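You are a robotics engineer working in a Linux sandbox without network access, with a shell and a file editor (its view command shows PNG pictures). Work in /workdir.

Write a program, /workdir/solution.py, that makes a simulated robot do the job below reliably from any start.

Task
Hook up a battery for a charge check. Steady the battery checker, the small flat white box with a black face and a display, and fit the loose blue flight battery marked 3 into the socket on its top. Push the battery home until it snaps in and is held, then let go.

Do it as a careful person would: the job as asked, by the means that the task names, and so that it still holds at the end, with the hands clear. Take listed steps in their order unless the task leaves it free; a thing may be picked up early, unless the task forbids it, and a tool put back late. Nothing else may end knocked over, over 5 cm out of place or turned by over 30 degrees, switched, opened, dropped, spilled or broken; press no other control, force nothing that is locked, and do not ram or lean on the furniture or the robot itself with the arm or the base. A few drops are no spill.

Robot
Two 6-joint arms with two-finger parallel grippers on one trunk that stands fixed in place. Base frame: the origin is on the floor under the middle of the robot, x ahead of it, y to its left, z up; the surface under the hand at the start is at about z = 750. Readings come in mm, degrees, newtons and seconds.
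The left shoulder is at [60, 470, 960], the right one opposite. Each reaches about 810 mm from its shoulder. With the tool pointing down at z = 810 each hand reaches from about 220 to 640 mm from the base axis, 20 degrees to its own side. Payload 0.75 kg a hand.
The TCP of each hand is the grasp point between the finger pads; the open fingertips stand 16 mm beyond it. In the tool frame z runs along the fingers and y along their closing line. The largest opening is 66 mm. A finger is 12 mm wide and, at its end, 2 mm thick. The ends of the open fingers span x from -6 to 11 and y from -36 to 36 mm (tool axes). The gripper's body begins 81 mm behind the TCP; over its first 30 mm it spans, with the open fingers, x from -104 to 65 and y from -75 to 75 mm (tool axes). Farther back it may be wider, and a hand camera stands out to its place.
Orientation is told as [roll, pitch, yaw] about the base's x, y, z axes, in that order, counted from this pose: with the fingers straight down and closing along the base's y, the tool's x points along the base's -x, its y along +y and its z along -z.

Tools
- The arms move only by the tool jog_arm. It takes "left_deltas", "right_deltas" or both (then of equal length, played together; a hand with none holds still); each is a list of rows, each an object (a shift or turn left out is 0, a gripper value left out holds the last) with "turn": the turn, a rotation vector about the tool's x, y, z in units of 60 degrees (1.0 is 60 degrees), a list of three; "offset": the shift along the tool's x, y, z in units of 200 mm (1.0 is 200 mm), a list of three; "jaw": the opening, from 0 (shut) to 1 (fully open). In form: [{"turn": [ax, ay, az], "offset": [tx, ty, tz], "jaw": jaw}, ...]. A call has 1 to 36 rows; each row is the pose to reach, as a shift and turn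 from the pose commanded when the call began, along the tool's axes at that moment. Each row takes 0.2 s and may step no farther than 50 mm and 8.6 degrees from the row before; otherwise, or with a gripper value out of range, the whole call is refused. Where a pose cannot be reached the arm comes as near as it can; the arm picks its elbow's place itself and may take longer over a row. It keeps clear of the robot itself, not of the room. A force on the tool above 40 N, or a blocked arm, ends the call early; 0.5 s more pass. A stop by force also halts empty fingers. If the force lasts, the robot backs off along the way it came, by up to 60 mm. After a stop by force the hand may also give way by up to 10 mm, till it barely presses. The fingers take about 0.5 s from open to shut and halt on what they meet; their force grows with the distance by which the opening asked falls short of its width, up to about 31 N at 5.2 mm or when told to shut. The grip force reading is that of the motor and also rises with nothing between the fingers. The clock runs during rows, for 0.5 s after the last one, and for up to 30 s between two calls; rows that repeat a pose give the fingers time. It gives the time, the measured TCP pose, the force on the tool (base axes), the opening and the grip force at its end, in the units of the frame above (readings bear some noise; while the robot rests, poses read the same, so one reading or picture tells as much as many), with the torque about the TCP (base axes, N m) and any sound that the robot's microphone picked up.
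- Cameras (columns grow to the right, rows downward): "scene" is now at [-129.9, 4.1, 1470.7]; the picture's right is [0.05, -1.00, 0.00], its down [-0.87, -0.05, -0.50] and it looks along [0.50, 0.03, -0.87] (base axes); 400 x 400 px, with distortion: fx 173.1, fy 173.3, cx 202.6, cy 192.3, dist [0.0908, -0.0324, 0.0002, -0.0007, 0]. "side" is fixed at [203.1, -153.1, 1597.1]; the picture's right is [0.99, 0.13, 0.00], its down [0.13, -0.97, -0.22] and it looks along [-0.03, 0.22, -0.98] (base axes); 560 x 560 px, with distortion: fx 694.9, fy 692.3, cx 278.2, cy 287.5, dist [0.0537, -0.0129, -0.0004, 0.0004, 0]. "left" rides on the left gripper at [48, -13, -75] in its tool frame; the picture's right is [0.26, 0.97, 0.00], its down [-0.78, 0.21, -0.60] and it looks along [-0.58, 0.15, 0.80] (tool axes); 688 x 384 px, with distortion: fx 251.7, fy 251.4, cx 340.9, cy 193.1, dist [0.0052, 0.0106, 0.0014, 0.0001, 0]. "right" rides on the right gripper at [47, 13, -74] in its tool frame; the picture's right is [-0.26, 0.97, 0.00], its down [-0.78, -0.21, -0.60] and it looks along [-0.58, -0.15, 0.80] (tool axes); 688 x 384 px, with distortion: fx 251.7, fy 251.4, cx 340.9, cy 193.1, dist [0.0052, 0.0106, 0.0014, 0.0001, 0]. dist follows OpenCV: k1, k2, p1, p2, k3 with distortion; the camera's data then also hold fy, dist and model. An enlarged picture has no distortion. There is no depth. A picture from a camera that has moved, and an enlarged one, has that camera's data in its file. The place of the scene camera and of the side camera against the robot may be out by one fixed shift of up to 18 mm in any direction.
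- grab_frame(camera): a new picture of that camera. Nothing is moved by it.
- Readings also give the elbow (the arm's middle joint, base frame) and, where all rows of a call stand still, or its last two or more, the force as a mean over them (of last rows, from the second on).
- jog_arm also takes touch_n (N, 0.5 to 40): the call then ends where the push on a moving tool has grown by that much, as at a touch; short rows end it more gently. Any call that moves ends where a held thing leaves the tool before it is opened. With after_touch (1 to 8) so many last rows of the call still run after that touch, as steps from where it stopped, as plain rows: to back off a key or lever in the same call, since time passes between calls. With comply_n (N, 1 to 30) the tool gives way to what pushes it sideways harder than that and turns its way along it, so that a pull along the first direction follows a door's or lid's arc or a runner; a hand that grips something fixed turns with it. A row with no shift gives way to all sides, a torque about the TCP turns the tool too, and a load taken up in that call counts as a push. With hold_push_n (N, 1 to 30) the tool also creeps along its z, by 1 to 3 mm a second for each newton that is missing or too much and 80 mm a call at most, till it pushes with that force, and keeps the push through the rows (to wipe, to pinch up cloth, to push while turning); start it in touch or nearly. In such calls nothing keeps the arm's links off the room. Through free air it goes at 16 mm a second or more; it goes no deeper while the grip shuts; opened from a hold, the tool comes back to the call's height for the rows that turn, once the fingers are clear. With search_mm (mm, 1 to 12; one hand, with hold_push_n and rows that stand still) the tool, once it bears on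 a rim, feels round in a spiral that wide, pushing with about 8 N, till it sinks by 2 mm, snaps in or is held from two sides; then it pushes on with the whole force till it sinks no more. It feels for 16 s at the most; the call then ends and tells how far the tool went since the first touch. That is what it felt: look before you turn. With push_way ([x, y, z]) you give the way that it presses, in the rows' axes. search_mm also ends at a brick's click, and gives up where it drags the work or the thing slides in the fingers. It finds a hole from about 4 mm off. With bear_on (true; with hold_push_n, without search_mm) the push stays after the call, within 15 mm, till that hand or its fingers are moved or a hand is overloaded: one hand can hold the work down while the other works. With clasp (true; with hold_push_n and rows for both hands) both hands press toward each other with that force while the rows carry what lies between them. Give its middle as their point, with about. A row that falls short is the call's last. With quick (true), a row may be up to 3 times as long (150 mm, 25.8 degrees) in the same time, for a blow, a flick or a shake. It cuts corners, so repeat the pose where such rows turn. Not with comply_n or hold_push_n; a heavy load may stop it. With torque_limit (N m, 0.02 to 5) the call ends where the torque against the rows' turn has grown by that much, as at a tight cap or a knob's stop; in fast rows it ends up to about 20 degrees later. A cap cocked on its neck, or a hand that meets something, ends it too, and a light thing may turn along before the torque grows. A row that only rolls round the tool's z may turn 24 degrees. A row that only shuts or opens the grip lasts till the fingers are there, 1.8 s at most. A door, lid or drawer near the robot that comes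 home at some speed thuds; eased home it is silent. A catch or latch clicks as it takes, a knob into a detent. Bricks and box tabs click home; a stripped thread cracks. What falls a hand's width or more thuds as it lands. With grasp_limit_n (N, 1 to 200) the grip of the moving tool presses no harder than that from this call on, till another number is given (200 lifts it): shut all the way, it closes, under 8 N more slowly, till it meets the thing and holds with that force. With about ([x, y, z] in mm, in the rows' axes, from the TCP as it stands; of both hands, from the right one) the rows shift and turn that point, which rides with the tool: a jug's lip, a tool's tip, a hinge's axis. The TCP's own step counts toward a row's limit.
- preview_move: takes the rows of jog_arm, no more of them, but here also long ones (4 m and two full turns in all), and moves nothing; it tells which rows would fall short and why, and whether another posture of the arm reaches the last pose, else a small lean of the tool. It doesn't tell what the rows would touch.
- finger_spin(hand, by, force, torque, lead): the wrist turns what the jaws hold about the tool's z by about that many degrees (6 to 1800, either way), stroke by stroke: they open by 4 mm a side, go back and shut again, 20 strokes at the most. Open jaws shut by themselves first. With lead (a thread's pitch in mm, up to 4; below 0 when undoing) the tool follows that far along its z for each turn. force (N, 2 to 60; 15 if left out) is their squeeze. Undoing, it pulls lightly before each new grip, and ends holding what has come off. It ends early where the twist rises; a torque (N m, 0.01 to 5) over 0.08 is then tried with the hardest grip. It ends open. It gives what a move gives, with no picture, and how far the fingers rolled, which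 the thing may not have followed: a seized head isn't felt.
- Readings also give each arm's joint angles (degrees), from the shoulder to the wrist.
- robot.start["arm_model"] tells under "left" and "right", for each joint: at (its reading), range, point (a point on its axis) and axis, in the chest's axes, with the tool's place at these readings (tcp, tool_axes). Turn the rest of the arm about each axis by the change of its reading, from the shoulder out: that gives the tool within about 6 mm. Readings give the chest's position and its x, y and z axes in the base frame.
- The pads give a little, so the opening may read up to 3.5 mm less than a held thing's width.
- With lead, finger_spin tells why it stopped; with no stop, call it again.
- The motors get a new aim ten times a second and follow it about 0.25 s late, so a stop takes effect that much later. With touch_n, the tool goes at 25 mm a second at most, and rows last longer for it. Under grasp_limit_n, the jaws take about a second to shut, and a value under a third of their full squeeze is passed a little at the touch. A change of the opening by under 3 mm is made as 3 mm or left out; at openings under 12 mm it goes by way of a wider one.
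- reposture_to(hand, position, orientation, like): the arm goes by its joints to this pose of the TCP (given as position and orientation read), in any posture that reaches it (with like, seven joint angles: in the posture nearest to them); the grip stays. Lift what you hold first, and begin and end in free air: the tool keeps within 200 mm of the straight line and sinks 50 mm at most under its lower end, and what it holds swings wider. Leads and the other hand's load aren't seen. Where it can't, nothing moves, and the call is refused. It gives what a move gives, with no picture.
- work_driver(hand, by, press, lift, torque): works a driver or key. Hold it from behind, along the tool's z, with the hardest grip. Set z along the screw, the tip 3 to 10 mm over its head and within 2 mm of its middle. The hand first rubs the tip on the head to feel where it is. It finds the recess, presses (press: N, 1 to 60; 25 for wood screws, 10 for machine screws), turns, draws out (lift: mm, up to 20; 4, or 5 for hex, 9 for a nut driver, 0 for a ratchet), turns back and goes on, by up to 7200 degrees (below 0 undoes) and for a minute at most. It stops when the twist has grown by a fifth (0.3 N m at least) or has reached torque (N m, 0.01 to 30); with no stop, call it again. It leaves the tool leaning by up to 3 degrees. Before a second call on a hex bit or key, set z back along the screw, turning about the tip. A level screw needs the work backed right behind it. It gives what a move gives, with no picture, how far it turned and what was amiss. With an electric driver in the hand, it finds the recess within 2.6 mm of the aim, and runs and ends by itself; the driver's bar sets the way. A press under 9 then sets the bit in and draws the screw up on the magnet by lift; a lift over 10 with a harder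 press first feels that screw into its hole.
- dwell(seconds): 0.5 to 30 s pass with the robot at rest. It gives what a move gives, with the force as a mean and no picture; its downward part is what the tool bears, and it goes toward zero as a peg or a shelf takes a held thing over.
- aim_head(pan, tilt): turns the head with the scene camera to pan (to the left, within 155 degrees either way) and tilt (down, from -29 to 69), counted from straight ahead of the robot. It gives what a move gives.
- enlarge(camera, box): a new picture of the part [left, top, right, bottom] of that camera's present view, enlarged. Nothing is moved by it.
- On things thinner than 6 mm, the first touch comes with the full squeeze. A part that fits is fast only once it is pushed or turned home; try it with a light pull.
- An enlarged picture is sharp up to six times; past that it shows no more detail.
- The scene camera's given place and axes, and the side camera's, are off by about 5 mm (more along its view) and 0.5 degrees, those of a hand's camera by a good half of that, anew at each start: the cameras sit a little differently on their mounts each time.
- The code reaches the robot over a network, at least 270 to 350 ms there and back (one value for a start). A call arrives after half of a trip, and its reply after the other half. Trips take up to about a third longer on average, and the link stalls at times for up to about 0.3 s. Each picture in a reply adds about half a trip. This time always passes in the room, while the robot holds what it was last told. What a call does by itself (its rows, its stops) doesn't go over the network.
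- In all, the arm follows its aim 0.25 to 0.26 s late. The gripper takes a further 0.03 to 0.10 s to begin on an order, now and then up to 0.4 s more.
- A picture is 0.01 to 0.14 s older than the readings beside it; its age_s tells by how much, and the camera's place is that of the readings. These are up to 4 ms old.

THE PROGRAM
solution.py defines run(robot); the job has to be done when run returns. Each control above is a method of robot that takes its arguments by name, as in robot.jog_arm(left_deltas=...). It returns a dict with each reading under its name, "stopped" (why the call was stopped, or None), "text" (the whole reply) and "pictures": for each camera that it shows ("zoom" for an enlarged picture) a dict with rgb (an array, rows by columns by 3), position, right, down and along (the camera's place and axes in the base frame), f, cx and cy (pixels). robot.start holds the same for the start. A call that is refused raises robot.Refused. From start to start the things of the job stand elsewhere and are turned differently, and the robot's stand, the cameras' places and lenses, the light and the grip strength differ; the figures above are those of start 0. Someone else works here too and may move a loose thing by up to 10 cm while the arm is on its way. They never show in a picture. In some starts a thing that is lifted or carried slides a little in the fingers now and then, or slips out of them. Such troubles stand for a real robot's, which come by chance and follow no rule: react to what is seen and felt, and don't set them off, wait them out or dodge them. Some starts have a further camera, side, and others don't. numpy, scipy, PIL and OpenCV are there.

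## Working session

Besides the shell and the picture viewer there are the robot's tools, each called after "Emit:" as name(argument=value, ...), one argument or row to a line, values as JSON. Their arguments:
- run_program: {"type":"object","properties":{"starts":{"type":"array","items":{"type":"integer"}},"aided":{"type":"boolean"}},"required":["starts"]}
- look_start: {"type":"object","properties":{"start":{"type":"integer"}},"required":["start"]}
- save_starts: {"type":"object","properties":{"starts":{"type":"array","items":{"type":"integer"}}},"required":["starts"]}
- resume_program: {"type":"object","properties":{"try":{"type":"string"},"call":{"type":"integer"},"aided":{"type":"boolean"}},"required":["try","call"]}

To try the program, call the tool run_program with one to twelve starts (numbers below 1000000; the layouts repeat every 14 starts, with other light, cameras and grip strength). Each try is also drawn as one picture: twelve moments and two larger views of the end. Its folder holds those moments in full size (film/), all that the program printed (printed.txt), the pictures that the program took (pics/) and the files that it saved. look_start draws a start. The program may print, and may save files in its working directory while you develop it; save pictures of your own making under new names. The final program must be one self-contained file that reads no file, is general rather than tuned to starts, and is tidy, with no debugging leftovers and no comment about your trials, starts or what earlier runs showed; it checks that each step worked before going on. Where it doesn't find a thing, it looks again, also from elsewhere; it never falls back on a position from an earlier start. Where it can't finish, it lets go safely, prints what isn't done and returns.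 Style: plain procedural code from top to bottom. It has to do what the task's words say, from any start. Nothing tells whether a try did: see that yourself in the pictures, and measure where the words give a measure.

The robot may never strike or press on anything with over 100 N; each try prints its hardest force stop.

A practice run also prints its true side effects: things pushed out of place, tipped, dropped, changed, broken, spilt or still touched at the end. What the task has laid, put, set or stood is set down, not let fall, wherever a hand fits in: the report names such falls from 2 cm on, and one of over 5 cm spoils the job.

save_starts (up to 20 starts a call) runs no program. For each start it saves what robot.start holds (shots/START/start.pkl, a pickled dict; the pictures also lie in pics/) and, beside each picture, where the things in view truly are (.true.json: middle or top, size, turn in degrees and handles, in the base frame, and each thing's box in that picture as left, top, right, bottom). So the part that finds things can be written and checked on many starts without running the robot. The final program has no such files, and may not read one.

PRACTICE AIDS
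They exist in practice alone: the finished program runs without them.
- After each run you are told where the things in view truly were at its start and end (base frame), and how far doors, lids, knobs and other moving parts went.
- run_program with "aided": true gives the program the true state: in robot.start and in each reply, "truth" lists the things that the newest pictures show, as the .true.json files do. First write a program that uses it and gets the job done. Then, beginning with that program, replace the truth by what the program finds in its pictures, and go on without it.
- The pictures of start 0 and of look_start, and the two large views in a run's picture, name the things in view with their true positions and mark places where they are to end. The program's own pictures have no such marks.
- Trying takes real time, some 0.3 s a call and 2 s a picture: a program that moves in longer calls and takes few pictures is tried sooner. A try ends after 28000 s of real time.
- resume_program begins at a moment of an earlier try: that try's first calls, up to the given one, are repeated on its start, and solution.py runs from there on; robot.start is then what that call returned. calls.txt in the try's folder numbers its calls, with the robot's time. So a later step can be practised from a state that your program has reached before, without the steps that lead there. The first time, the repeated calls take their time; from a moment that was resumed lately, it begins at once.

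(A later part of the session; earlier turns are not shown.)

View /workdir/dev/a.png

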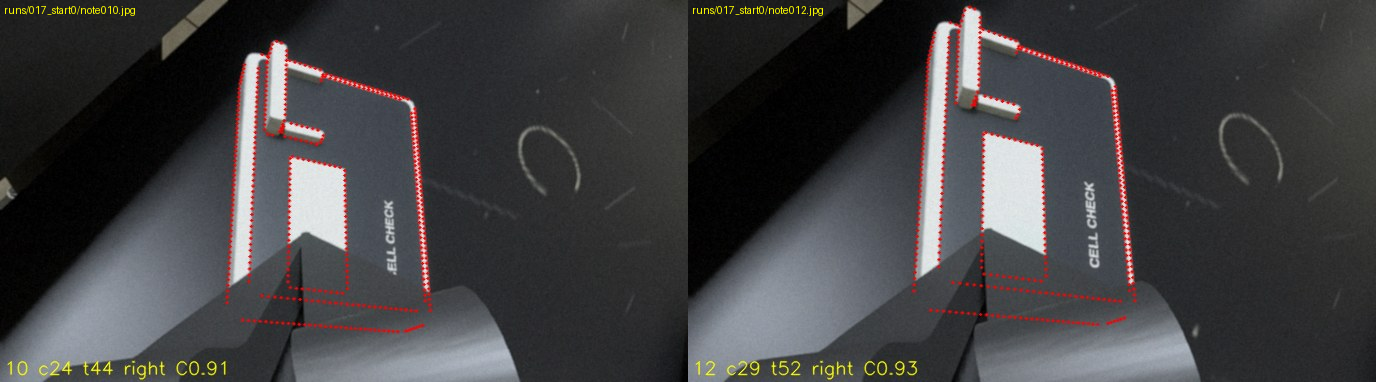

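```bash
cd /workdir; wc dev/n/*.py; cat dev/n/0_head.py dev/n/1_see.py
```

```text
   97   452  3125 dev/n/0_head.py
  190  1361 10137 dev/n/1_see.py
  157  1115  8239 dev/n/2_arm.py
  250  1561 11867 dev/n/3_move.py
  232  1175  9627 dev/n/4_steps.py
   86   583  4671 dev/n/hooks.py
    7    50   473 dev/n/resume.py
   29   209  1573 dev/n/x1.py
   27   215  1560 dev/n/x2.py
   22   191  1352 dev/n/x3.py
   31   281  1795 dev/n/x4.py
    9   103   656 dev/n/x5.py
 1137  7296 55075 total
"""Steadies the battery checker with one hand and fits flight battery 3 into its socket with the other.

Poses are 4 x 4 matrices in millimetres. In the checker's frame the socket lies toward +x and its end wall
toward +y; in the battery's frame the connector points along +y. The arms are soft and read their own
pose only roughly, so every fine move is steered by the camera of the hand that makes it.
"""
import cv2
import numpy as np
from scipy.spatial.distance import cdist
from scipy.spatial.transform import Rotation

HANDS = ("left", "right")
UP = np.array([0.0, 0.0, 1.0])
DOWN = np.diag([-1.0, 1.0, -1.0])
TIP = np.array([5.0, 0.0, 16.0])
TIP_HALF_WIDTH = 6.0
WIDEST = 66.0

TABLE_Z = 750.0
DECK_EDGE, DECK_TOP = 180.0, 835.0
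FACE_Z = 20.0
SOCKET_X, SEAT_Y = 28.0, -2.0
CARRY_HEIGHT = 45.0

# Prints are flat rectangles (low, high, height, corner, brighter side, layer);
# blocks are rounded boxes (low, high, radius, layer). Layer 0 is brightness and layer 1 is blueness.
CHECKER = {
    "name": "checker", "top": FACE_Z, "radius": 66.0, "grid": 0.6, "box": ((-47.5, -35, 0), (47.5, 35, 29)),
    "prints": [((-43.4, -30.9), (43.4, 30.9), FACE_Z, 4.0, -1, 0),
               ((-40.0, -1.0), (6.1, 19.0), FACE_Z + 0.3, 0.8, 1, 0)],
    "blocks": [((-47.5, -35.0, 0.0), (47.5, 35.0, FACE_Z), 4.5, 0),
               ((13.7, 8.0, FACE_Z - 1), (16.7, 22.0, FACE_Z + 4), 1.3, 0),
               ((39.3, 8.0, FACE_Z - 1), (42.3, 22.0, FACE_Z + 4), 1.3, 0),
               ((13.0, 23.0, FACE_Z - 1), (43.0, 28.0, FACE_Z + 9), 1.3, 0)],
}
BATTERY = {
    "name": "battery", "top": 9.0, "radius": 27.0, "grid": 1.2, "box": ((-10, -23, 0), (10, 23, 9)),
    "prints": [((-2.35, -19.6), (8.15, 19.6), 9.1, 0.8, 1, 0)],
    "blocks": [((-9.7, -22.5, 0.0), (9.7, 22.5, 9.0), 1.2, 1)],
}


class Setback(Exception):
    """A step did not work out, so the hands have to draw back and begin again."""


# Poses

def frame(rotation=None, position=(0, 0, 0)):
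    pose = np.eye(4)
    pose[:3, 3] = position
    if rotation is not None:
        pose[:3, :3] = rotation
    return pose


def turned(x=0.0, y=0.0, z=0.0):
    return Rotation.from_euler("xyz", [x, y, z], degrees=True).as_matrix()


def inverse(pose):
    return np.linalg.inv(pose)


def carried(pose, points):
    return np.asarray(points, float) @ pose[:3, :3].T + pose[:3, 3]


def raised(pose, height):
    return frame(None, UP * height) @ pose


def rotvec(rotation):
    return Rotation.from_matrix(rotation).as_rotvec(degrees=True)


def heading(pose):
    return np.degrees(np.arctan2(pose[1, 0], pose[0, 0]))


def gap(a, b):
    return np.linalg.norm(a[:3, 3] - b[:3, 3]), np.linalg.norm(rotvec(a[:3, :3].T @ b[:3, :3]))


def between(a, b, part):
    turn = Rotation.from_rotvec(rotvec(a[:3, :3].T @ b[:3, :3]) * part, degrees=True).as_matrix()
    return frame(a[:3, :3] @ turn, a[:3, 3] + part * (b[:3, 3] - a[:3, 3]))


def corners(pose, low, high):
    return carried(pose, [(x, y, z) for x in (low[0], high[0]) for y in (low[1], high[1]) for z in (low[2], high[2])])


def in_socket(y=0.0, z=0.0):
    return frame(None, (SOCKET_X, y, FACE_Z + z))


# Finding the checker and the battery in a picture

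def camera_pose(pic):
    axes = Rotation.from_matrix(np.column_stack([pic["right"], pic["down"], pic["along"]]))
    return frame(axes.as_matrix(), pic["position"])


def project(pic, points):
    local = (np.asarray(points, float) - pic["position"]) @ np.column_stack([pic["right"], pic["down"], pic["along"]])
    depth = np.maximum(local[..., 2], 1.0)
    return np.stack([pic["cx"] + pic["f"] * local[..., 0] / depth,
                     pic["cy"] + pic.get("fy", pic["f"]) * local[..., 1] / depth], -1)


def layers(pic):
    rgb = pic["rgb"].astype(np.float32)
    return [rgb[..., 0], 1.5 * np.maximum(0.85 * rgb[..., 2] - rgb[..., 0], 0)]


def sample(image, uv):
    uv = uv.astype(np.float32)
    return cv2.remap(image, uv[..., 0], uv[..., 1], cv2.INTER_LINEAR, borderMode=cv2.BORDER_REPLICATE)


def behind(eye, points, low, high):
    """Which points a box hides from the eye."""
    way = points - eye
    way = np.where(np.abs(way) < 1e-9, 1e-9, way)
    a, b = (np.asarray(low) - eye) / way, (np.asarray(high) - eye) / way
    enter, leave = np.minimum(a, b).max(1), np.maximum(a, b).min(1)
    return (enter < leave) & (enter < 0.995) & (leave > 0)


def outline(model, eye):
    """Points on the edges that a model shows to the eye, with their directions, brighter sides and layers."""
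    unit, lines = np.eye(3), []
    for low, high, z, corner, bright, layer in model["prints"]:
        for along, across in ((0, 1), (1, 0)):
            for side, level in ((1, low[across]), (-1, high[across])):
                start = (low[along] + corner) * unit[along] + level * unit[across] + z * UP
                lines.append((start, along, high[along] - low[along] - 2 * corner, unit[across] * side * bright, layer, None))
    for index, (low, high, radius, layer) in enumerate(model["blocks"]):
        core = np.array([np.add(low, radius), np.subtract(high, radius)])
        for along, b, c in ((0, 1, 2), (1, 2, 0), (2, 0, 1)):
            for i, j in ((0, 0), (0, 1), (1, 0), (1, 1)):
                start, out = core[0].copy(), (2 * i - 1) * unit[b] + (2 * j - 1) * unit[c]
                start[b], start[c] = core[i, b], core[j, c]
                view = eye - start
                if (out[b] * view[b] > 0) != (out[c] * view[c] > 0):
                    normal = view[b] * unit[c] - view[c] * unit[b]
                    normal *= np.sign(normal @ out) / np.linalg.norm(normal)
                    lines.append((start + radius * normal, along, core[1, along] - core[0, along], -normal, layer, index))
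    edges, owners = [], []
    for start, along, length, bright, layer, owner in lines:
        for step in np.linspace(0, length, int(length) + 2):
            edges.append([*(start + step * unit[along]), *unit[along], *bright, layer])
            owners.append(-1 if owner is None else owner)
    edges, owners, shown = np.array(edges), np.array(owners), True
    for index, (low, high, _, _) in enumerate(model["blocks"]):
        shown &= (owners == index) | ~behind(eye, edges[:, :3], low, high)
    edges = edges[shown]
    return edges[:, :3], edges[:, 3:6], edges[:, 6:9], edges[:, 9].astype(int)


def guesses(pic, model, centre, span, headings, count):
    """The best flat placements of a model within span of centre, by matching edge directions in a view from above."""
    grid, radius = model["grid"], model["radius"]
    ticks = np.arange(-span - radius, span + radius, 1 / grid)
    xs, ys = np.meshgrid(centre[0] + ticks, centre[1] + ticks)
    uv = project(pic, np.stack([xs, ys, np.full_like(xs, centre[2] + model["top"])], -1))
    inside = ((uv > 0) & (uv < np.array(pic["rgb"].shape[1::-1]) - 1)).all(-1)
    pixels = pic["f"] / np.linalg.norm(centre - pic["position"]) / grid
    fields = []
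    for image in layers(pic):
        flat = cv2.GaussianBlur(sample(cv2.GaussianBlur(image, (0, 0), 0.4 * pixels + 0.1), uv), (0, 0), 1.1)
        gy, gx = np.gradient(flat)
        fields += [g * inside / (np.hypot(gx, gy) + 6.0) for g in (gx, gy)]
    fields = np.dstack(fields).astype(np.float32)
    size, found = int(2 * radius * grid) + 1, []
    for yaw in headings:
        rotation = turned(z=yaw)
        eye = (pic["position"] - centre) @ rotation
        points, _, bright, layer = outline(model, eye)
        points = eye + (points - eye) * ((model["top"] - eye[2]) / (points[:, 2] - eye[2]))[:, None]
        u, v = np.round(((points @ rotation.T)[:, :2] + radius) * grid).astype(int).clip(0, size - 1).T
        stencil = np.zeros((size, size, 4), np.float32)
        for axis in (0, 1):
            np.add.at(stencil, (v, u, 2 * layer + axis), (bright @ rotation.T)[:, axis] / len(points))
        score = cv2.matchTemplate(fields, stencil, cv2.TM_CCORR)
        for _ in range(2):
            _, best, _, (u, v) = cv2.minMaxLoc(score)
            found.append((best, yaw, xs[v, u] + radius, ys[v, u] + radius))
            cv2.circle(score, (u, v), int(0.3 * radius * grid), 0, -1)
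    poses = []
    for _, yaw, x, y in sorted(found, reverse=True):
        pose = frame(turned(z=yaw), (x, y, centre[2]))
        if len(poses) < count and all(np.any(np.greater(gap(pose, other), (6, 20))) for other in poses):
            poses.append(pose)
    return poses


def edge_offsets(pic, images, model, pose, reach, cover):
    """The model's edge points in view, their normals in the picture and how far the real edges lie along these."""
    eye = carried(inverse(pose), pic["position"])
    points, along, bright, layer = outline(model, eye)
    world = carried(pose, points)
    uv = project(pic, world)
    tangent = project(pic, carried(pose, points + 0.1 * along)) - uv
    tangent /= np.linalg.norm(tangent, axis=1, keepdims=True) + 1e-9
    normal = tangent[:, ::-1] * [1, -1]
    normal *= np.sign(((project(pic, carried(pose, points + 0.1 * bright)) - uv) * normal).sum(1))[:, None]
    seen = ((uv > 3) & (uv < np.array(images[0].shape[::-1]) - 4)).all(1)
    for place, low, high in cover:
        seen &= ~behind(carried(inverse(place), pic["position"]), carried(inverse(place), world), low, high)
    if seen.sum() < 30:
        return None
    points, uv, tangent, normal, layer = points[seen], uv[seen], tangent[seen], normal[seen], layer[seen]
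    scale = pic["f"] / np.linalg.norm(points - eye, axis=1).mean()
    steps = np.linspace(-1, 1, 49) * max(reach * scale, 2.5)
    slope = np.zeros((len(uv), len(steps)), np.float32)
    for index, image in enumerate(images):
        for shift in (-1.5, 0, 1.5):
            line = (uv + shift * tangent)[:, None] + steps[:, None] * normal[:, None]
            rise = sample(image, line + normal[:, None]) - sample(image, line - normal[:, None])
            slope += rise * (layer == index)[:, None] / 3
    inner = slope[:, 1:-1]
    peaks = (inner >= slope[:, :-2]) & (inner > slope[:, 2:]) & (inner > 6)
    merit = peaks * np.sqrt(np.abs(inner)) * (1 - 0.5 * np.abs(steps[1:-1]) / steps[-1])
    best, rows = merit.argmax(1) + 1, np.arange(len(uv))
    before, at, after = (slope[rows, best + k] for k in (-1, 0, 1))
    fine = np.clip((before - after) / np.minimum(2 * (before - 2 * at + after), -1e-6), -0.5, 0.5)
    return points, uv, normal, steps[best] + fine * (steps[1] - steps[0]), peaks.any(1), scale, seen.mean()


def refine(pic, model, guess, play, cover=(), reaches=(5, 3.5, 2.5, 1.5, 1, 0.7, 0.7)):
    """Fits a model's edges to a picture, within play (mm, degrees) of the guess; gives the pose and the share that fits."""
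    images = [cv2.GaussianBlur(image, (0, 0), 0.8) for image in layers(pic)]
    shift, prior = np.zeros(6), 1 / np.square(play)

    def pose_at(change):
        return guess @ frame(Rotation.from_rotvec(change[3:], degrees=True).as_matrix(), change[:3])

    def errors_at(change):
        return ((project(pic, carried(pose_at(change), points)) - uv) * normal).sum(1) - offset

    for reach in reaches:
        measured = edge_offsets(pic, images, model, pose_at(shift), reach, cover)
        if measured is None:
            return guess, 0.0
        points, uv, normal, offset, found, scale, in_view = measured
        errors = errors_at(shift)
        jacobian = np.column_stack([(errors_at(shift + 0.01 * unit) - errors) / 0.01 for unit in np.eye(6)])
        step, width = np.zeros(6), max(0.25 * reach * scale, 0.5)
        for _ in range(6):
            weight = found / (1 + ((errors + jacobian @ step) / width) ** 2) ** 2 / (4 * width) ** 2
            step = -np.linalg.solve(jacobian.T @ (weight[:, None] * jacobian) + np.diag(prior),
                                    jacobian.T @ (weight * errors) + prior * shift)
        shift += step
    fitting = found & (np.abs(errors_at(shift)) < max(0.35 * scale, 0.8))
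    return pose_at(shift), fitting.mean() * min(1.0, in_view / 0.4)


def locate(pic, model, expect, span, cover=()):
    """The best fit of a model within span of where it is expected."""
    play = (8, 8, 8, 3, 3, 8)
    best = refine(pic, model, expect, play, cover)
    for height in (0, -12, 12):
        if best[1] > 0.8:
            break
        for guess in guesses(pic, model, expect[:3, 3] + height * UP, span, heading(expect) + np.arange(-15, 16, 5), 3):
            best = max(best, refine(pic, model, guess, play, cover), key=lambda fit: fit[1])
    return best


def label_side(pic, battery):
    """Positive where the battery's pose puts the blue band and the white label on their proper sides."""
    along = np.linspace(-17, 17, 18)
    blue = layers(pic)[1]
    band, label = (sample(blue, project(pic, carried(battery, [(x, y, 9) for y in along]))[None]).mean() for x in (-4.5, 4.5))
    return (band - label) / (band + label + 10)


def display_lit(pic, checker):
    """Whether dark figures stand on the checker's pale display, as they do while a battery is connected."""
    ys, xs = np.mgrid[0:18:0.25, -39:5:0.25]
    patch = sample(layers(pic)[0], project(pic, carried(checker, np.stack([xs, ys, np.full_like(xs, FACE_Z)], -1))))
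    ground = cv2.morphologyEx(patch, cv2.MORPH_CLOSE, np.ones((21, 21)))
    return np.mean(ground - patch > 0.25 * ground + 12) > 0.07
```

```bash
cd /workdir; cat dev/n/2_arm.py dev/n/3_move.py
```

```text
# The arms' shape and reach

JOINT_LOW = np.array([-150.0, 9.0, 16.0, -175.0, 10.0, -175.0])
JOINT_HIGH = np.array([150.0, 150.0, 160.0, 175.0, 126.0, 175.0])
JOINT_SPARE = np.array([5.0, 2.5, 13.0, 9.0, 9.0, 9.0])


def arm_from(start, hand):
    model = start["arm_model"][hand]
    chest = frame(np.array(start["chest axes"]).T, start["chest position"])
    chain = carried(chest, [model["point"][1], model["point"][3], model["point"][5], model["tcp"]])
    return {"shoulder": chain[0], "links": np.linalg.norm(np.diff(chain, axis=0), axis=1)}


def joints_for(arm, poses):
    """Waist, shoulder, elbow, forearm roll, wrist bend and tool roll for each of these tool poses."""
    poses = np.reshape(poses, (-1, 4, 4))
    upper, fore, hand = arm["links"]
    x, y, z = (poses[:, :3, 3] - hand * poses[:, :3, 2] - arm["shoulder"]).T
    span = np.clip(np.sqrt(x * x + y * y + z * z), 50, upper + fore - 0.01)
    waist = np.arctan2(y, x)
    rise = np.arctan2(z, np.hypot(x, y)) + np.arccos((span ** 2 + upper ** 2 - fore ** 2) / (2 * span * upper))
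    elbow = np.arccos((span ** 2 - upper ** 2 - fore ** 2) / (2 * upper * fore))
    forearm = Rotation.from_euler("ZY", np.c_[waist, elbow - rise])
    wrist = (forearm.inv() * Rotation.from_matrix(poses[:, :3, :3] @ turned(y=-90))).as_euler("XYX")
    return np.degrees(np.c_[waist, rise, elbow, wrist])


def poses_for(arm, joints):
    """The tool poses, and the forearm's directions, at these joint angles."""
    joints = np.reshape(joints, (-1, 6))
    waist, rise, elbow = joints[:, :3].T
    upper = Rotation.from_euler("ZY", np.c_[waist, -rise], degrees=True)
    forearm = Rotation.from_euler("ZY", np.c_[waist, elbow - rise], degrees=True)
    hand = forearm * Rotation.from_euler("XYX", joints[:, 3:], degrees=True)
    poses = np.tile(np.eye(4), (len(joints), 1, 1))
    poses[:, :3, :3] = hand.as_matrix() @ turned(y=90)
    poses[:, :3, 3] = arm["shoulder"] + sum(link.apply([length, 0, 0])
                                            for link, length in zip((upper, forearm, hand), arm["links"]))
    return poses, forearm.apply([1, 0, 0])


def in_reach(arm, poses, spare=1.0):
    joints = joints_for(arm, poses)
    return ((joints > JOINT_LOW + spare * JOINT_SPARE) & (joints < JOINT_HIGH - spare * JOINT_SPARE)).all(1)


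def balls_of(arm, poses, opening):
    """Centres and radii of balls that cover hand and forearm at each pose; the first 16 are the fingers."""
    balls = [(x, side * (opening / 2 + y), z, radius) for side in (-1, 1) for x, y, z, radius in
             ((5, 1, 12, 6), (3, 3, 0, 9), (-5, 7, -16, 11), (7, 7, -16, 11),
              (-11, 12, -36, 15), (11, 12, -36, 15), (-7, 11, -62, 16), (7, 11, -62, 16))]
    balls += [(x, y, -95, 20) for x in (-11, 11) for y in (-60, -36, -12, 12, 36, 60)]
    balls += [(54, -12, -82, 15), (54, 12, -82, 15), (-45, 0, -120, 16), (-84, 0, -122, 31),
              (0, 0, -130, 30), (0, 0, -165, 32)]
    balls, poses = np.array(balls, float), np.reshape(poses, (-1, 4, 4))
    centres = balls[:, :3] @ poses[:, :3, :3].transpose(0, 2, 1) + poses[:, None, :3, 3]
    wrist = poses[:, :3, 3] - arm["links"][2] * poses[:, :3, 2]
    forearm = poses_for(arm, joints_for(arm, poses))[1]
    centres = np.concatenate([centres] + [(wrist - back * forearm)[:, None] for back in range(0, 201, 50)], 1)
    return centres, np.r_[balls[:, 3], 38, 42, 44, 44, 44]


def room_around(balls):
    """Clearance of each posture from the robot's deck and, but for the fingers, from the bench and its clutter."""
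    centres, radii = balls
    x, y, z = np.moveaxis(centres, -1, 0)
    deck = np.hypot(np.maximum(x - DECK_EDGE, 0), np.maximum(z - DECK_TOP, 0)) - radii
    clutter = np.interp(x + radii, (380, 450), (0, 1)) * np.interp(y + radii, (110, 170), (22, 65))
    bench = z - radii - TABLE_Z - clutter
    return np.minimum(deck.min(1), bench[:, 16:].min(1))


def room_between(these, those):
    """Clearance of each of these postures from all of those."""
    centres, radii = those[0].reshape(-1, 3), np.tile(those[1], len(those[0]))
    return np.min([(cdist(these[0][:, k], centres) - radii).min(1) - radius for k, radius in enumerate(these[1])], 0)


# Planning

GRIPS = [(turn, lean) for turn in (-90, 90) for lean in (0, -12, 12, -24, 24, -34, 34)]


def fingertips_at(axes, spot):
    """The tool pose with these axes that has the fingertips over a spot and their lowest corner at its height."""
    return frame(axes, spot + UP * TIP_HALF_WIDTH * abs(axes[2, 0]) - axes @ TIP)


def grip_pose(grip):
    """The tool on the battery, with the fingers across it and their tips just above its underside."""
    turn, lean = grip
    return fingertips_at(turned(x=lean) @ turned(z=turn) @ DOWN, (0, -3.0, 2.0))


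def steady_poses():
    """Ways to press the shut fingertips on the checker's face, with space to skid and the camera well above it."""
    way, lean, roll = np.mgrid[0:360:15, 22:55:8, 0:360:20].reshape(3, -1)
    poses = []
    for axes in Rotation.from_euler("ZYZ", np.c_[way, lean, roll], degrees=True).as_matrix() @ DOWN:
        for spot in ((-34, -21), (-34, 22), (-14, -21), (-14, 22), (1, -23), (0, 23)):
            x, y = spot + 14 * axes[:2, 2]
            if (axes @ (48, 0, -91))[2] > 52 and -39 < x < 7 and abs(y) < 27:
                poses.append(fingertips_at(axes, (*spot, FACE_Z)))
    return np.array(poses)


def room_at(rig, hand, pose, height):
    """Clearance of a hand on its way down to a pose; below zero where it cannot get there."""
    poses = np.array([pose, raised(pose, height)])
    return room_around(balls_of(rig[hand], poses, 30)).min() if in_reach(rig[hand], poses).all() else -np.inf


def fitting_plans(rig, checker):
    """For each hand and grip on the battery, the other hand's steadying pose that leaves most room."""
    plans, display, poses = [], carried(checker, (-12, 9, FACE_Z)), steady_poses()
    for fit, hold in (HANDS, HANDS[::-1]):
        steady = poses[in_reach(rig[hold], checker @ poses) & in_reach(rig[hold], raised(checker, 60) @ poses, 0.3)]
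        if not len(steady):
            continue
        holding = balls_of(rig[hold], checker @ steady, 0)
        own_room = room_around(holding)
        for grip in GRIPS:
            tool = checker @ in_socket(SEAT_Y) @ grip_pose(grip)
            fit_room = room_at(rig, fit, tool, 30)
            if fit_room < 0:
                continue
            fitting = balls_of(rig[fit], [tool, raised(tool, 35)], 30)
            room = np.minimum(room_between(holding, fitting), np.minimum(own_room, fit_room) + 10)
            sight = np.linspace(display, (tool @ rig[fit]["mount"])[:3, 3], 12)
            view = room_between(holding, (sight[None], np.zeros(len(sight))))
            merit = (np.interp(room, (-50, 22, 40), (-50, 22, 27)) + np.minimum(own_room, 35) / 5 + np.minimum(view, 15) / 2
                     + 3 * steady[:, 2, 0] - abs(grip[1]) / 3)
            best = merit.argmax()
            if room[best] > 0:
                plans.append({"fit": fit, "grip": grip, "steady": steady[best], "merit": merit[best], "room": room[best], "view": view[best]})
    return plans


def resting_place(rig, checker, grips):
    """A free place on the bench at which the battery can be held in each of these ways, given as (hand, grip)."""
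    places = np.array([frame(turned(z=yaw), (x, y, TABLE_Z)) for x in range(250, 391, 20)
                       for y in range(-200, 141, 20) for yaw in range(0, 360, 15)])
    outside = np.abs((places[:, :3, 3] - checker[:3, 3]) @ checker[:3, :2]) - CHECKER["box"][1][:2]
    merit = np.minimum(np.linalg.norm(np.maximum(outside, 0), axis=1) - 55, 25)
    for hand, grip in grips:
        for height in (0, 60):
            poses = raised(np.eye(4), height) @ places @ grip_pose(grip)
            joints = joints_for(rig[hand], poses)
            spare = (np.minimum(joints - JOINT_LOW, JOINT_HIGH - joints) / JOINT_SPARE).min(1)
            merit = np.minimum(merit, np.minimum(20 * (spare - 0.8), room_around(balls_of(rig[hand], poses, 30))))
    best = (merit - np.abs(places[:, 1, 3]) / 50).argmax()
    if merit[best] < 0:
        raise Setback("there is no place on the bench at which to pass the battery on")
    return places[best]


# Moving the arms

def tool_pose(reply, hand):
    return frame(turned(*reply[hand + "_orientation"]) @ DOWN, reply[hand + "_position"])


def set_up(robot):
    """For each arm: its shape, its commanded pose, how far each joint's command leads it when moving down
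    and up, its camera, and the offset between the places that it reads and those that the head sees."""
    rig = {"robot": robot, "reply": robot.start, "head": robot.start["pictures"]["scene"], "grasp": None, "fit": "left"}
    for hand in HANDS:
        tool, lens = tool_pose(robot.start, hand), robot.start["pictures"][hand]
        rig[hand] = dict(arm_from(robot.start, hand), aim=tool, lens=lens, mount=inverse(tool) @ camera_pose(lens),
                         lead=np.array([[-0.2, -0.6, -0.3, -0.15, -0.25, -0.25], [0.2, 1.2, 0.3, 0.15, 0.25, 0.25]]),
                         offset=np.zeros(3))
    return rig


def where(rig, hand):
    return tool_pose(rig["reply"], hand)


def opening(rig, hand):
    return rig["reply"][hand + "_width"]


def other(hand):
    return HANDS[1 - HANDS.index(hand)]


def move(rig, hand, goals, jaw=None, pace=25.0, rest=1, **options):
    """Commands a hand through the goals in straight lines, pace mm a row; jaw is the opening in mm."""
    arm, path = rig[hand], []
    for a, b in zip([arm["aim"]] + goals, goals):
        shift, turn = gap(a, b)
        count = int(max(shift / pace, turn / 7.0)) + 1
        path += [between(a, b, (k + 1) / count) for k in range(count)]
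    path += [path[-1]] * rest
    for first in range(0, len(path), 24):
        steps = [inverse(arm["aim"]) @ pose for pose in path[first:first + 24]]
        rows = [{"offset": (step[:3, 3] / 200).tolist(), "turn": (rotvec(step[:3, :3]) / 60).tolist()} for step in steps]
        if jaw is not None:
            rows = [dict(row, jaw=jaw / WIDEST) for row in rows]
        reply = rig["reply"] = rig["robot"].jog_arm(**{hand + "_deltas": rows}, **options)
        arm["aim"] = arm["aim"] @ steps[-1]
        if reply["stopped"] or "out of reach" in reply["text"]:
            arm["aim"] = where(rig, hand)
            raise Setback(f"the {hand} arm was held up ({reply['stopped'] or 'out of reach'})")
    return reply


def set_jaw(rig, hand, jaw, **options):
    return move(rig, hand, [rig[hand]["aim"]], jaw, rest=3, **options)


def settle(rig, hand, goal, within=1.0, tries=3):
    """Brings the measured pose onto the goal in a straight line, taking up each joint's friction first."""
    arm = rig[hand]
    if not in_reach(arm, goal, 0.0)[0]:
        raise Setback(f"the {hand} arm cannot reach its place")
    for _ in range(tries):
        shift, turn = gap(where(rig, hand), goal)
        bears_down = arm["aim"][2, 3] + 12 < where(rig, hand)[2, 3] > goal[2, 3]
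        if bears_down or (shift < within and turn < 1.5 * within):
            break
        now, aimed, wanted = joints_for(arm, [where(rig, hand), arm["aim"], goal])
        way = np.sign(wanted - now) * (np.abs(wanted - now) > 0.04)
        side = ((way > 0).astype(int), np.arange(6))
        taut = aimed + 0.8 * way * np.maximum(way * (arm["lead"][side] - (aimed - now)), 0)
        aimed = taut + np.abs(way) * (wanted - now)
        move(rig, hand, list(poses_for(arm, [taut, aimed])[0]), pace=10.0)
        reached = joints_for(arm, where(rig, hand))[0]
        slid = way * (reached - now) > 0.1
        arm["lead"][side] += 0.6 * slid * np.clip(aimed - reached - arm["lead"][side], -1, 1)


def swing(arm, start, goal):
    """Poses from start to goal along an even turn of the joints, with the height changing evenly too."""
    first, last = joints_for(arm, [start, goal])
    parts = np.linspace(0, 1, int(np.abs(last - first).max() / 12) + 4)[1:]
    poses = poses_for(arm, first + np.outer(parts, last - first))[0]
    poses[:, 2, 3] = start[2, 3] + parts * (goal[2, 3] - start[2, 3])
    return list(poses)


def room_along(rig, hand, poses):
    """Clearance of a hand at these poses from the other arm, the deck and the bench."""
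    moving, still = (balls_of(rig[name], frame(None, -rig[name]["offset"]) @ np.array(places), opening(rig, name))
                     for name, places in ((hand, poses), (other(hand), where(rig, other(hand)))))
    return np.where(in_reach(rig[hand], poses, 0.1), np.minimum(room_between(moving, still), room_around(moving) + 10), -99)


def travel(rig, hand, goal, jaw=None):
    """Takes a hand to the goal through free air, by a detour where the direct way lacks room."""
    arm, start = rig[hand], rig[hand]["aim"]
    wanted = min(30, room_along(rig, hand, [start, goal]).min() - 3)
    routes = [[goal]]
    top = max(start[2, 3], goal[2, 3])
    climbs = (0,) if holds(rig, hand) else (0, 70)
    stops = [(x, y, top + climb) for climb in climbs for x in (280, 325, 370) for y in range(-300, 301, 50)]
    for stop in sorted(stops, key=lambda at: np.linalg.norm(at - start[:3, 3]) + np.linalg.norm(at - goal[:3, 3])):
        routes.append([frame(start[:3, :3], stop), frame(goal[:3, :3], stop), goal])
    best_room, best_path = -np.inf, None
    for route in routes:
        path = [pose for a, b in zip([start] + route, route) for pose in swing(arm, a, b)]
        room = room_along(rig, hand, path).min()
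        if room > best_room:
            best_room, best_path = room, path
        if room >= wanted:
            break
    if best_room < min(wanted, 0):
        raise Setback(f"the {hand} arm has no free way")
    move(rig, hand, best_path, jaw)


def lift(rig, hand, height):
    """Draws a hand straight up, and then makes its command agree with where it has got to."""
    aim = rig[hand]["aim"]
    move(rig, hand, [raised(aim, height + max(where(rig, hand)[2, 3] - aim[2, 3], 0))], pace=10.0)
    reply = rig["reply"]
    rig[hand]["aim"] = where(rig, hand)
    rig["reply"] = rig["robot"].reposture_to(hand=hand, position=reply[hand + "_position"],
                                             orientation=reply[hand + "_orientation"], like=reply[hand + "_joint angles"])


def bear_down(rig, hand, force, **options):
    aim = rig[hand]["aim"]
    move(rig, hand, [aim], rest=12, hold_push_n=force, push_way=(-UP @ aim[:3, :3]).tolist(), **options)


def holds(rig, hand):
    return rig["grasp"] is not None and rig["grasp"][0] == hand


def park(rig, hand):
    """Takes a hand out to its own side; one that holds the battery stays low and keeps its wrist as it is."""
    arm, y = rig[hand], 280 if hand == "left" else -280
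    goal = frame(DOWN, (330, y, 930))
    if holds(rig, hand):
        goals = []
        for x in (315, 335, 355):
            (x0, y0), (x1, y1) = np.array([arm["aim"][:2, 3], (x, y)]) - arm["shoulder"][:2]
            turn = turned(z=np.degrees(np.arctan2(y1, x1) - np.arctan2(y0, x0)))
            goals.append(frame(turn @ arm["aim"][:3, :3], (x, y, arm["aim"][2, 3])))
        goal = goals[np.minimum(room_along(rig, hand, goals), 35).argmax()]
    if gap(where(rig, hand), goal)[0] > 30:
        travel(rig, hand, goal)


# Looking

def close_up(rig, camera, points, margin):
    """An enlarged picture that frames these points."""
    lens = rig["head"]
    if camera in HANDS:
        pose = where(rig, camera) @ rig[camera]["mount"]
        lens = dict(rig[camera]["lens"], position=pose[:3, 3], right=pose[:3, 0], down=pose[:3, 1], along=pose[:3, 2])
    size = np.array(lens["rgb"].shape[1::-1])
    uv = project(lens, points).clip(0, size)
    low, high = uv.min(0) - margin, uv.max(0) + margin
    extent = size * np.clip(((high - low) / size).max(), 1 / 6, 1)
    corner = ((low + high - extent) / 2).clip(0, size - extent)
    box = np.round(np.r_[corner, corner + extent]).astype(int).tolist()
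    return rig["robot"].enlarge(camera=camera, box=box)["pictures"]["zoom"]


def around(model, pose, span):
    return corners(pose, *(np.array(model["box"]) + np.outer([-1, 1], [span, span, 0])))


def fingers(tool, width):
    """Boxes that stand for the fingers where they hide things from a camera."""
    return [(tool, (-wide, y, near), (wide, y + thick, far))
            for wide, thick, near, far in ((12, 6, 4, 17), (15, 14, -15, 4), (22, 26, -45, -15))
            for y in (width / 2, -width / 2 - thick)]


def hand_look(rig, hand, model, expect, span):
    """Where a hand's camera sees the thing, in that hand's own reckoning."""
    cover = fingers(where(rig, hand), opening(rig, hand))
    for reach in (span, span + 25):
        pic = close_up(rig, hand, around(model, expect, reach), 12)
        pose, score = locate(pic, model, expect, reach + 5, cover)
        if score > 0.55:
            return pose
    raise Setback(f"the {hand} camera does not find the {model['name']} where it was")


def socket_look(rig, hand, checker, battery, steadying, span=3):
    """The checker and the battery as the fitting hand sees them, and whether the display is lit."""
    cover = fingers(where(rig, hand), opening(rig, hand))
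    for reach in (span, span + 25):
        pic = close_up(rig, hand, np.r_[around(CHECKER, checker, reach), around(BATTERY, battery, 3)], 12)
        seen, checker_score = locate(pic, CHECKER, checker, reach + 10,
                                     cover + fingers(checker @ steadying, 0) + [(battery, *BATTERY["box"])])
        expect = battery if holds(rig, hand) else seen @ inverse(checker) @ battery
        socket = [(seen, np.subtract(low, 0.5), np.add(high, 0.5)) for low, high, _, _ in CHECKER["blocks"][1:]]
        pose, battery_score = locate(pic, BATTERY, expect, 10, cover + socket)
        if min(checker_score, battery_score) > 0.5:
            return seen, pose, display_lit(pic, seen)
    raise Setback(f"the {hand} camera has lost sight of the socket or the battery")


def far_look(rig, camera, model, centre, span):
    """The best fit of a model that lies flat within span of centre, turned any way."""
    reach = span + model["radius"]
    area = corners(frame(None, centre), (-reach, -reach, 0), (reach, reach, 0))
    area[:, 0] = area[:, 0].clip(DECK_EDGE, None)
    pic = close_up(rig, camera, area, 3)
    deck = [(np.eye(4), (-400, -700, 0), (DECK_EDGE, 700, DECK_TOP))]
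    play = (8, 8, 8, 3, 3, 8) if camera in HANDS else (8, 8, 2, 0.5, 0.5, 8)
    fits = [refine(pic, model, guess, play, deck, (5, 3, 2, 1.5))
            for guess in guesses(pic, model, np.array(centre, float), span, range(0, 360, 6), 8)]
    if model is BATTERY:
        fits = [(pose, score * (label_side(pic, pose) > 0)) for pose, score in fits]
    return max(fits, key=lambda fit: fit[1])


def survey(rig, camera, model, patches):
    """Searches these patches of the bench and checks each find in a closer picture."""
    for y in patches:
        pose, score = far_look(rig, camera, model, (335, y, TABLE_Z), 140)
        if score > 0.25:
            pose, score = far_look(rig, camera, model, (*pose[:2, 3], TABLE_Z), 15)
        if score > 0.55:
            return frame(turned(z=heading(pose)), (*pose[:2, 3], TABLE_Z))
    return None


def find(rig, model):
    """Where a thing lies: seen from the head, else with the arms out of the way, else from a free hand."""
    pose = survey(rig, "scene", model, (0, 250, -250))
    if pose is None:
        for hand in HANDS:
            park(rig, hand)
        pose = survey(rig, "scene", model, (0, 125, -125, 250, -250))
    for hand, side in zip(HANDS, (1, -1)):
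        if pose is None and not holds(rig, hand):
            for turn, y in ((side * 140, side * 80), (0, side * 40)):
                travel(rig, hand, frame(turned(z=turn) @ DOWN, (330, y, 920)), jaw=WIDEST)
                pose = survey(rig, hand, model, (y,))
                if pose is not None:
                    pose[:2, 3] -= rig[hand]["offset"][:2]
                    break
            park(rig, hand)
    if pose is None:
        raise Setback(f"the {model['name']} is not to be seen")
    return pose
```

```bash
cd /workdir; cat dev/n/4_steps.py
```

```text
# The steps of the job

def shifted(rig, hand, pose):
    """A pose that the head has seen, in a hand's own reckoning."""
    return frame(None, rig[hand]["offset"]) @ pose


def off_seat(checker, battery):
    return gap(checker @ in_socket(SEAT_Y), battery)


def find_battery(rig, checker):
    """Where the battery lies, on the bench or on the checker's face."""
    battery = find(rig, BATTERY)
    sight = rig["head"]["position"] - battery[:3, 3]
    on_face = frame(None, sight * FACE_Z / sight[2]) @ battery
    return on_face if np.all(np.abs((inverse(checker) @ on_face)[:2, 3]) < CHECKER["box"][1][:2]) else battery


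def grasp(rig, hand, grip, battery):
    """Comes down over the battery and shuts the fingers on it."""
    seen = shifted(rig, hand, battery)
    travel(rig, hand, raised(seen @ grip_pose(grip), 60), jaw=30)
    seen = hand_look(rig, hand, BATTERY, seen, 30)
    if gap(seen, shifted(rig, hand, battery))[0] > 50:
        raise Setback("the battery has been moved")
    for height in (24, 12, 0):
        for attempt in range(3):
            settle(rig, hand, raised(seen @ grip_pose(grip), height), 1 + height / 12, 2)
            seen = hand_look(rig, hand, BATTERY, seen, 5)
            miss = (inverse(seen) @ where(rig, hand) - grip_pose(grip))[:3, 3] - height * UP
            if np.all(np.abs(miss) < np.array([2.0, 3.0, 1.2 + 1.2 * attempt]) + height / 8):
                break
        else:
            raise Setback("the fingers do not get down beside the battery")
    rig[hand]["offset"] = seen[:3, 3] - battery[:3, 3]
    rig["grasp"], rig["held"] = (hand, grip), inverse(where(rig, hand)) @ seen
    set_jaw(rig, hand, 0)
    if not 14 < opening(rig, hand) < 23:
        raise Setback("the fingers have not shut on the battery")


def battery_in_hand(rig):
    hand = rig["grasp"][0]
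    return where(rig, hand) @ rig["held"]


def raise_to_carry(rig):
    hand = rig["grasp"][0]
    height = battery_in_hand(rig)[2, 3] - rig[hand]["offset"][2] - TABLE_Z
    settle(rig, hand, raised(where(rig, hand), CARRY_HEIGHT - height), 3, 2)


def note_grip(rig, battery):
    """Takes note of how the battery sits in the fingers, which must still allow it to be fitted."""
    hand, grip = rig["grasp"]
    rig["held"] = inverse(where(rig, hand)) @ battery
    slide = inverse(grip_pose(grip) @ rig["held"])
    if not -12 < slide[1, 3] < 7 or gap(slide, np.eye(4))[1] > 12:
        raise Setback("the battery has slid in the fingers")


def sits_well(rig):
    try:
        note_grip(rig, hand_look(rig, rig["grasp"][0], BATTERY, battery_in_hand(rig), 8))
    except Setback:
        return False
    return True


def let_go(rig):
    hand = rig["grasp"][0]
    rig["grasp"] = None
    set_jaw(rig, hand, 30)
    lift(rig, hand, 35)


def set_down(rig, place):
    hand = rig["grasp"][0]
    goal = shifted(rig, hand, place) @ inverse(rig["held"])
    travel(rig, hand, raised(goal, CARRY_HEIGHT))
    settle(rig, hand, raised(goal, 10), 2, 2)
    bear_down(rig, hand, 3)
    let_go(rig)
    park(rig, hand)


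def steady(rig, hand, checker, pose):
    """Presses a hand's shut fingertips on the checker's face and leaves them there; gives their pose on it."""
    seen = shifted(rig, hand, checker)
    travel(rig, hand, raised(seen @ pose, 55), jaw=0)
    seen = hand_look(rig, hand, CHECKER, seen, 30)
    if gap(seen, shifted(rig, hand, checker))[0] > 45:
        raise Setback("the checker has been moved")
    for height in (24, 6):
        settle(rig, hand, raised(seen @ pose, height), 1.5, 2)
        seen = hand_look(rig, hand, CHECKER, seen, 5)
    rig[hand]["offset"] = seen[:3, 3] - checker[:3, 3]
    bear_down(rig, hand, 8, bear_on=True)
    steadying = inverse(hand_look(rig, hand, CHECKER, seen, 5)) @ where(rig, hand)
    x, y, z = carried(steadying, TIP)
    if not (-46 < x < 12 and abs(y) < 34 and -5 < z - FACE_Z < 10):
        raise Setback("the fingertips have missed the checker's face")
    return steadying


def bring_over(rig, checker, steadying):
    """Carries the battery near the socket from the side away from the other hand; gives the checker as seen there."""
    hand = rig["grasp"][0]
    seen = shifted(rig, hand, checker)
    over = seen @ in_socket(-10, CARRY_HEIGHT - FACE_Z) @ inverse(rig["held"])
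    goals = [frame(None, turned(z=way) @ (30, 0, 0)) @ over for way in range(0, 360, 30)] + [over]
    travel(rig, hand, goals[room_along(rig, hand, goals).argmax()])
    seen, battery, _ = socket_look(rig, hand, seen, battery_in_hand(rig), steadying, 25)
    note_grip(rig, battery)
    rig[hand]["offset"] = seen[:3, 3] - checker[:3, 3]
    return seen


def lay(rig, checker, steadying, stages):
    """Steers the battery through stages (y, z, slack) down between the socket's rails, its connector at the end wall."""
    hand = rig["grasp"][0]
    for y, z, slack in stages:
        for _ in range(4):
            settle(rig, hand, checker @ in_socket(y, z) @ inverse(rig["held"]), 0.6, 2)
            checker, battery, lit = socket_look(rig, hand, checker, battery_in_hand(rig), steadying)
            if lit:
                return checker
            note_grip(rig, battery)
            miss = inverse(checker @ in_socket(y, z)) @ battery
            if np.hypot(*miss[:2, 3]) < slack and miss[2, 3] < 4 and gap(miss, np.eye(4))[1] < 3:
                break
        else:
            raise Setback("the battery does not line up with the socket")
    return checker


def push_home(rig, checker, steadying):
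    """Presses the battery down, a little harder each time, until it snaps in; then lets go and sees that it is held."""
    hand = rig["grasp"][0]
    checker, battery, lit = socket_look(rig, hand, checker, battery_in_hand(rig), steadying)
    for _ in range(8):
        if lit or off_seat(checker, battery)[0] > 7 or rig["reply"][hand + "_force"][2] > 24:
            break
        reply = move(rig, hand, [raised(rig[hand]["aim"], -4)], pace=2.0)
        checker, battery, lit = socket_look(rig, hand, checker, battery_in_hand(rig), steadying)
        lit = lit or reply.get("heard") == "snap"
    let_go(rig)
    checker, battery, lit = socket_look(rig, hand, checker, battery, steadying, 8)
    if not lit or off_seat(checker, battery)[0] > 3:
        raise Setback("the battery has not snapped in")


def draw_back(rig):
    """Takes the hands off the work, the fitting hand first, and out to their sides."""
    if rig["grasp"] and opening(rig, rig["grasp"][0]) < 12:
        rig["grasp"] = None
    for hand in (rig["fit"], other(rig["fit"])):
        height = carried(where(rig, hand), TIP)[2] - rig[hand]["offset"][2] - TABLE_Z
        lift(rig, hand, max((CARRY_HEIGHT if holds(rig, hand) else 75) - height, 0))
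        if holds(rig, hand):
            raise_to_carry(rig)
        park(rig, hand)


def carry_on(rig):
    """Takes the job on from its present state; true once the battery is home."""
    checker = find(rig, CHECKER)
    plans = fitting_plans(rig, checker)
    if not plans:
        raise Setback("the hands cannot both work at the checker")
    if rig["grasp"] and not sits_well(rig):
        set_down(rig, resting_place(rig, checker, [rig["grasp"]]))
    battery = None if rig["grasp"] else find_battery(rig, checker)
    grasps = [rig["grasp"]] if rig["grasp"] else [
        (hand, grip) for grip in GRIPS for hand in HANDS if room_at(rig, hand, battery @ grip_pose(grip), 60) > 0]
    if not grasps:
        raise Setback("the battery is out of reach")
    plan = max(plans, key=lambda plan: plan["merit"] + 15 * ((plan["fit"], plan["grip"]) in grasps))
    fit, grip = rig["fit"], _ = plan["fit"], plan["grip"]
    print("plan", fit, grip, round(plan["room"]), round(plan["view"]), (fit, grip) in grasps, pp(plan["steady"]))

    if (fit, grip) not in grasps:
        if rig["grasp"]:
            set_down(rig, resting_place(rig, checker, [rig["grasp"], (fit, grip)]))
        else:
            park(rig, other(grasps[0][0]))
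            grasp(rig, *grasps[0], battery)
            raise_to_carry(rig)
            park(rig, grasps[0][0])
        return False

    lies_in_socket = battery is not None and off_seat(checker, battery)[0] < 5 and off_seat(checker, battery)[1] < 15
    if battery is not None and not lies_in_socket:
        park(rig, other(fit))
        grasp(rig, fit, grip, battery)
        raise_to_carry(rig)
    park(rig, fit)
    if rig["grasp"] and not sits_well(rig):
        return False
    steadying = steady(rig, other(fit), checker, plan["steady"])
    stages = [(-6, 15, 3.0), (-4.5, 7, 1.5), (SEAT_Y - 0.5, 5.5, 1.0), (SEAT_Y - 0.3, 2, 1.3)]
    if lies_in_socket:
        grasp(rig, fit, grip, battery)
        seen, stages = shifted(rig, fit, checker), stages[-1:]
    else:
        seen = bring_over(rig, checker, steadying)
    push_home(rig, lay(rig, seen, steadying, stages), steadying)
    return True


def run(robot):
    rig = set_up(robot)
    done, trouble = False, None
    for _ in range(12):
        try:
            if trouble:
                draw_back(rig)
            trouble = None
            done = carry_on(rig)
        except (Setback, robot.Refused) as setback:
            trouble = str(setback)
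            print("Setback:", trouble)
        if done:
            break
    try:
        draw_back(rig)
        if rig["grasp"]:
            set_down(rig, resting_place(rig, find(rig, CHECKER), [rig["grasp"]]))
    except (Setback, robot.Refused) as setback:
        print("The hands could not be drawn clear:", setback)
    print("The battery is home and held; the display is lit." if done else f"Not done: the battery is not fitted ({trouble}).")
```

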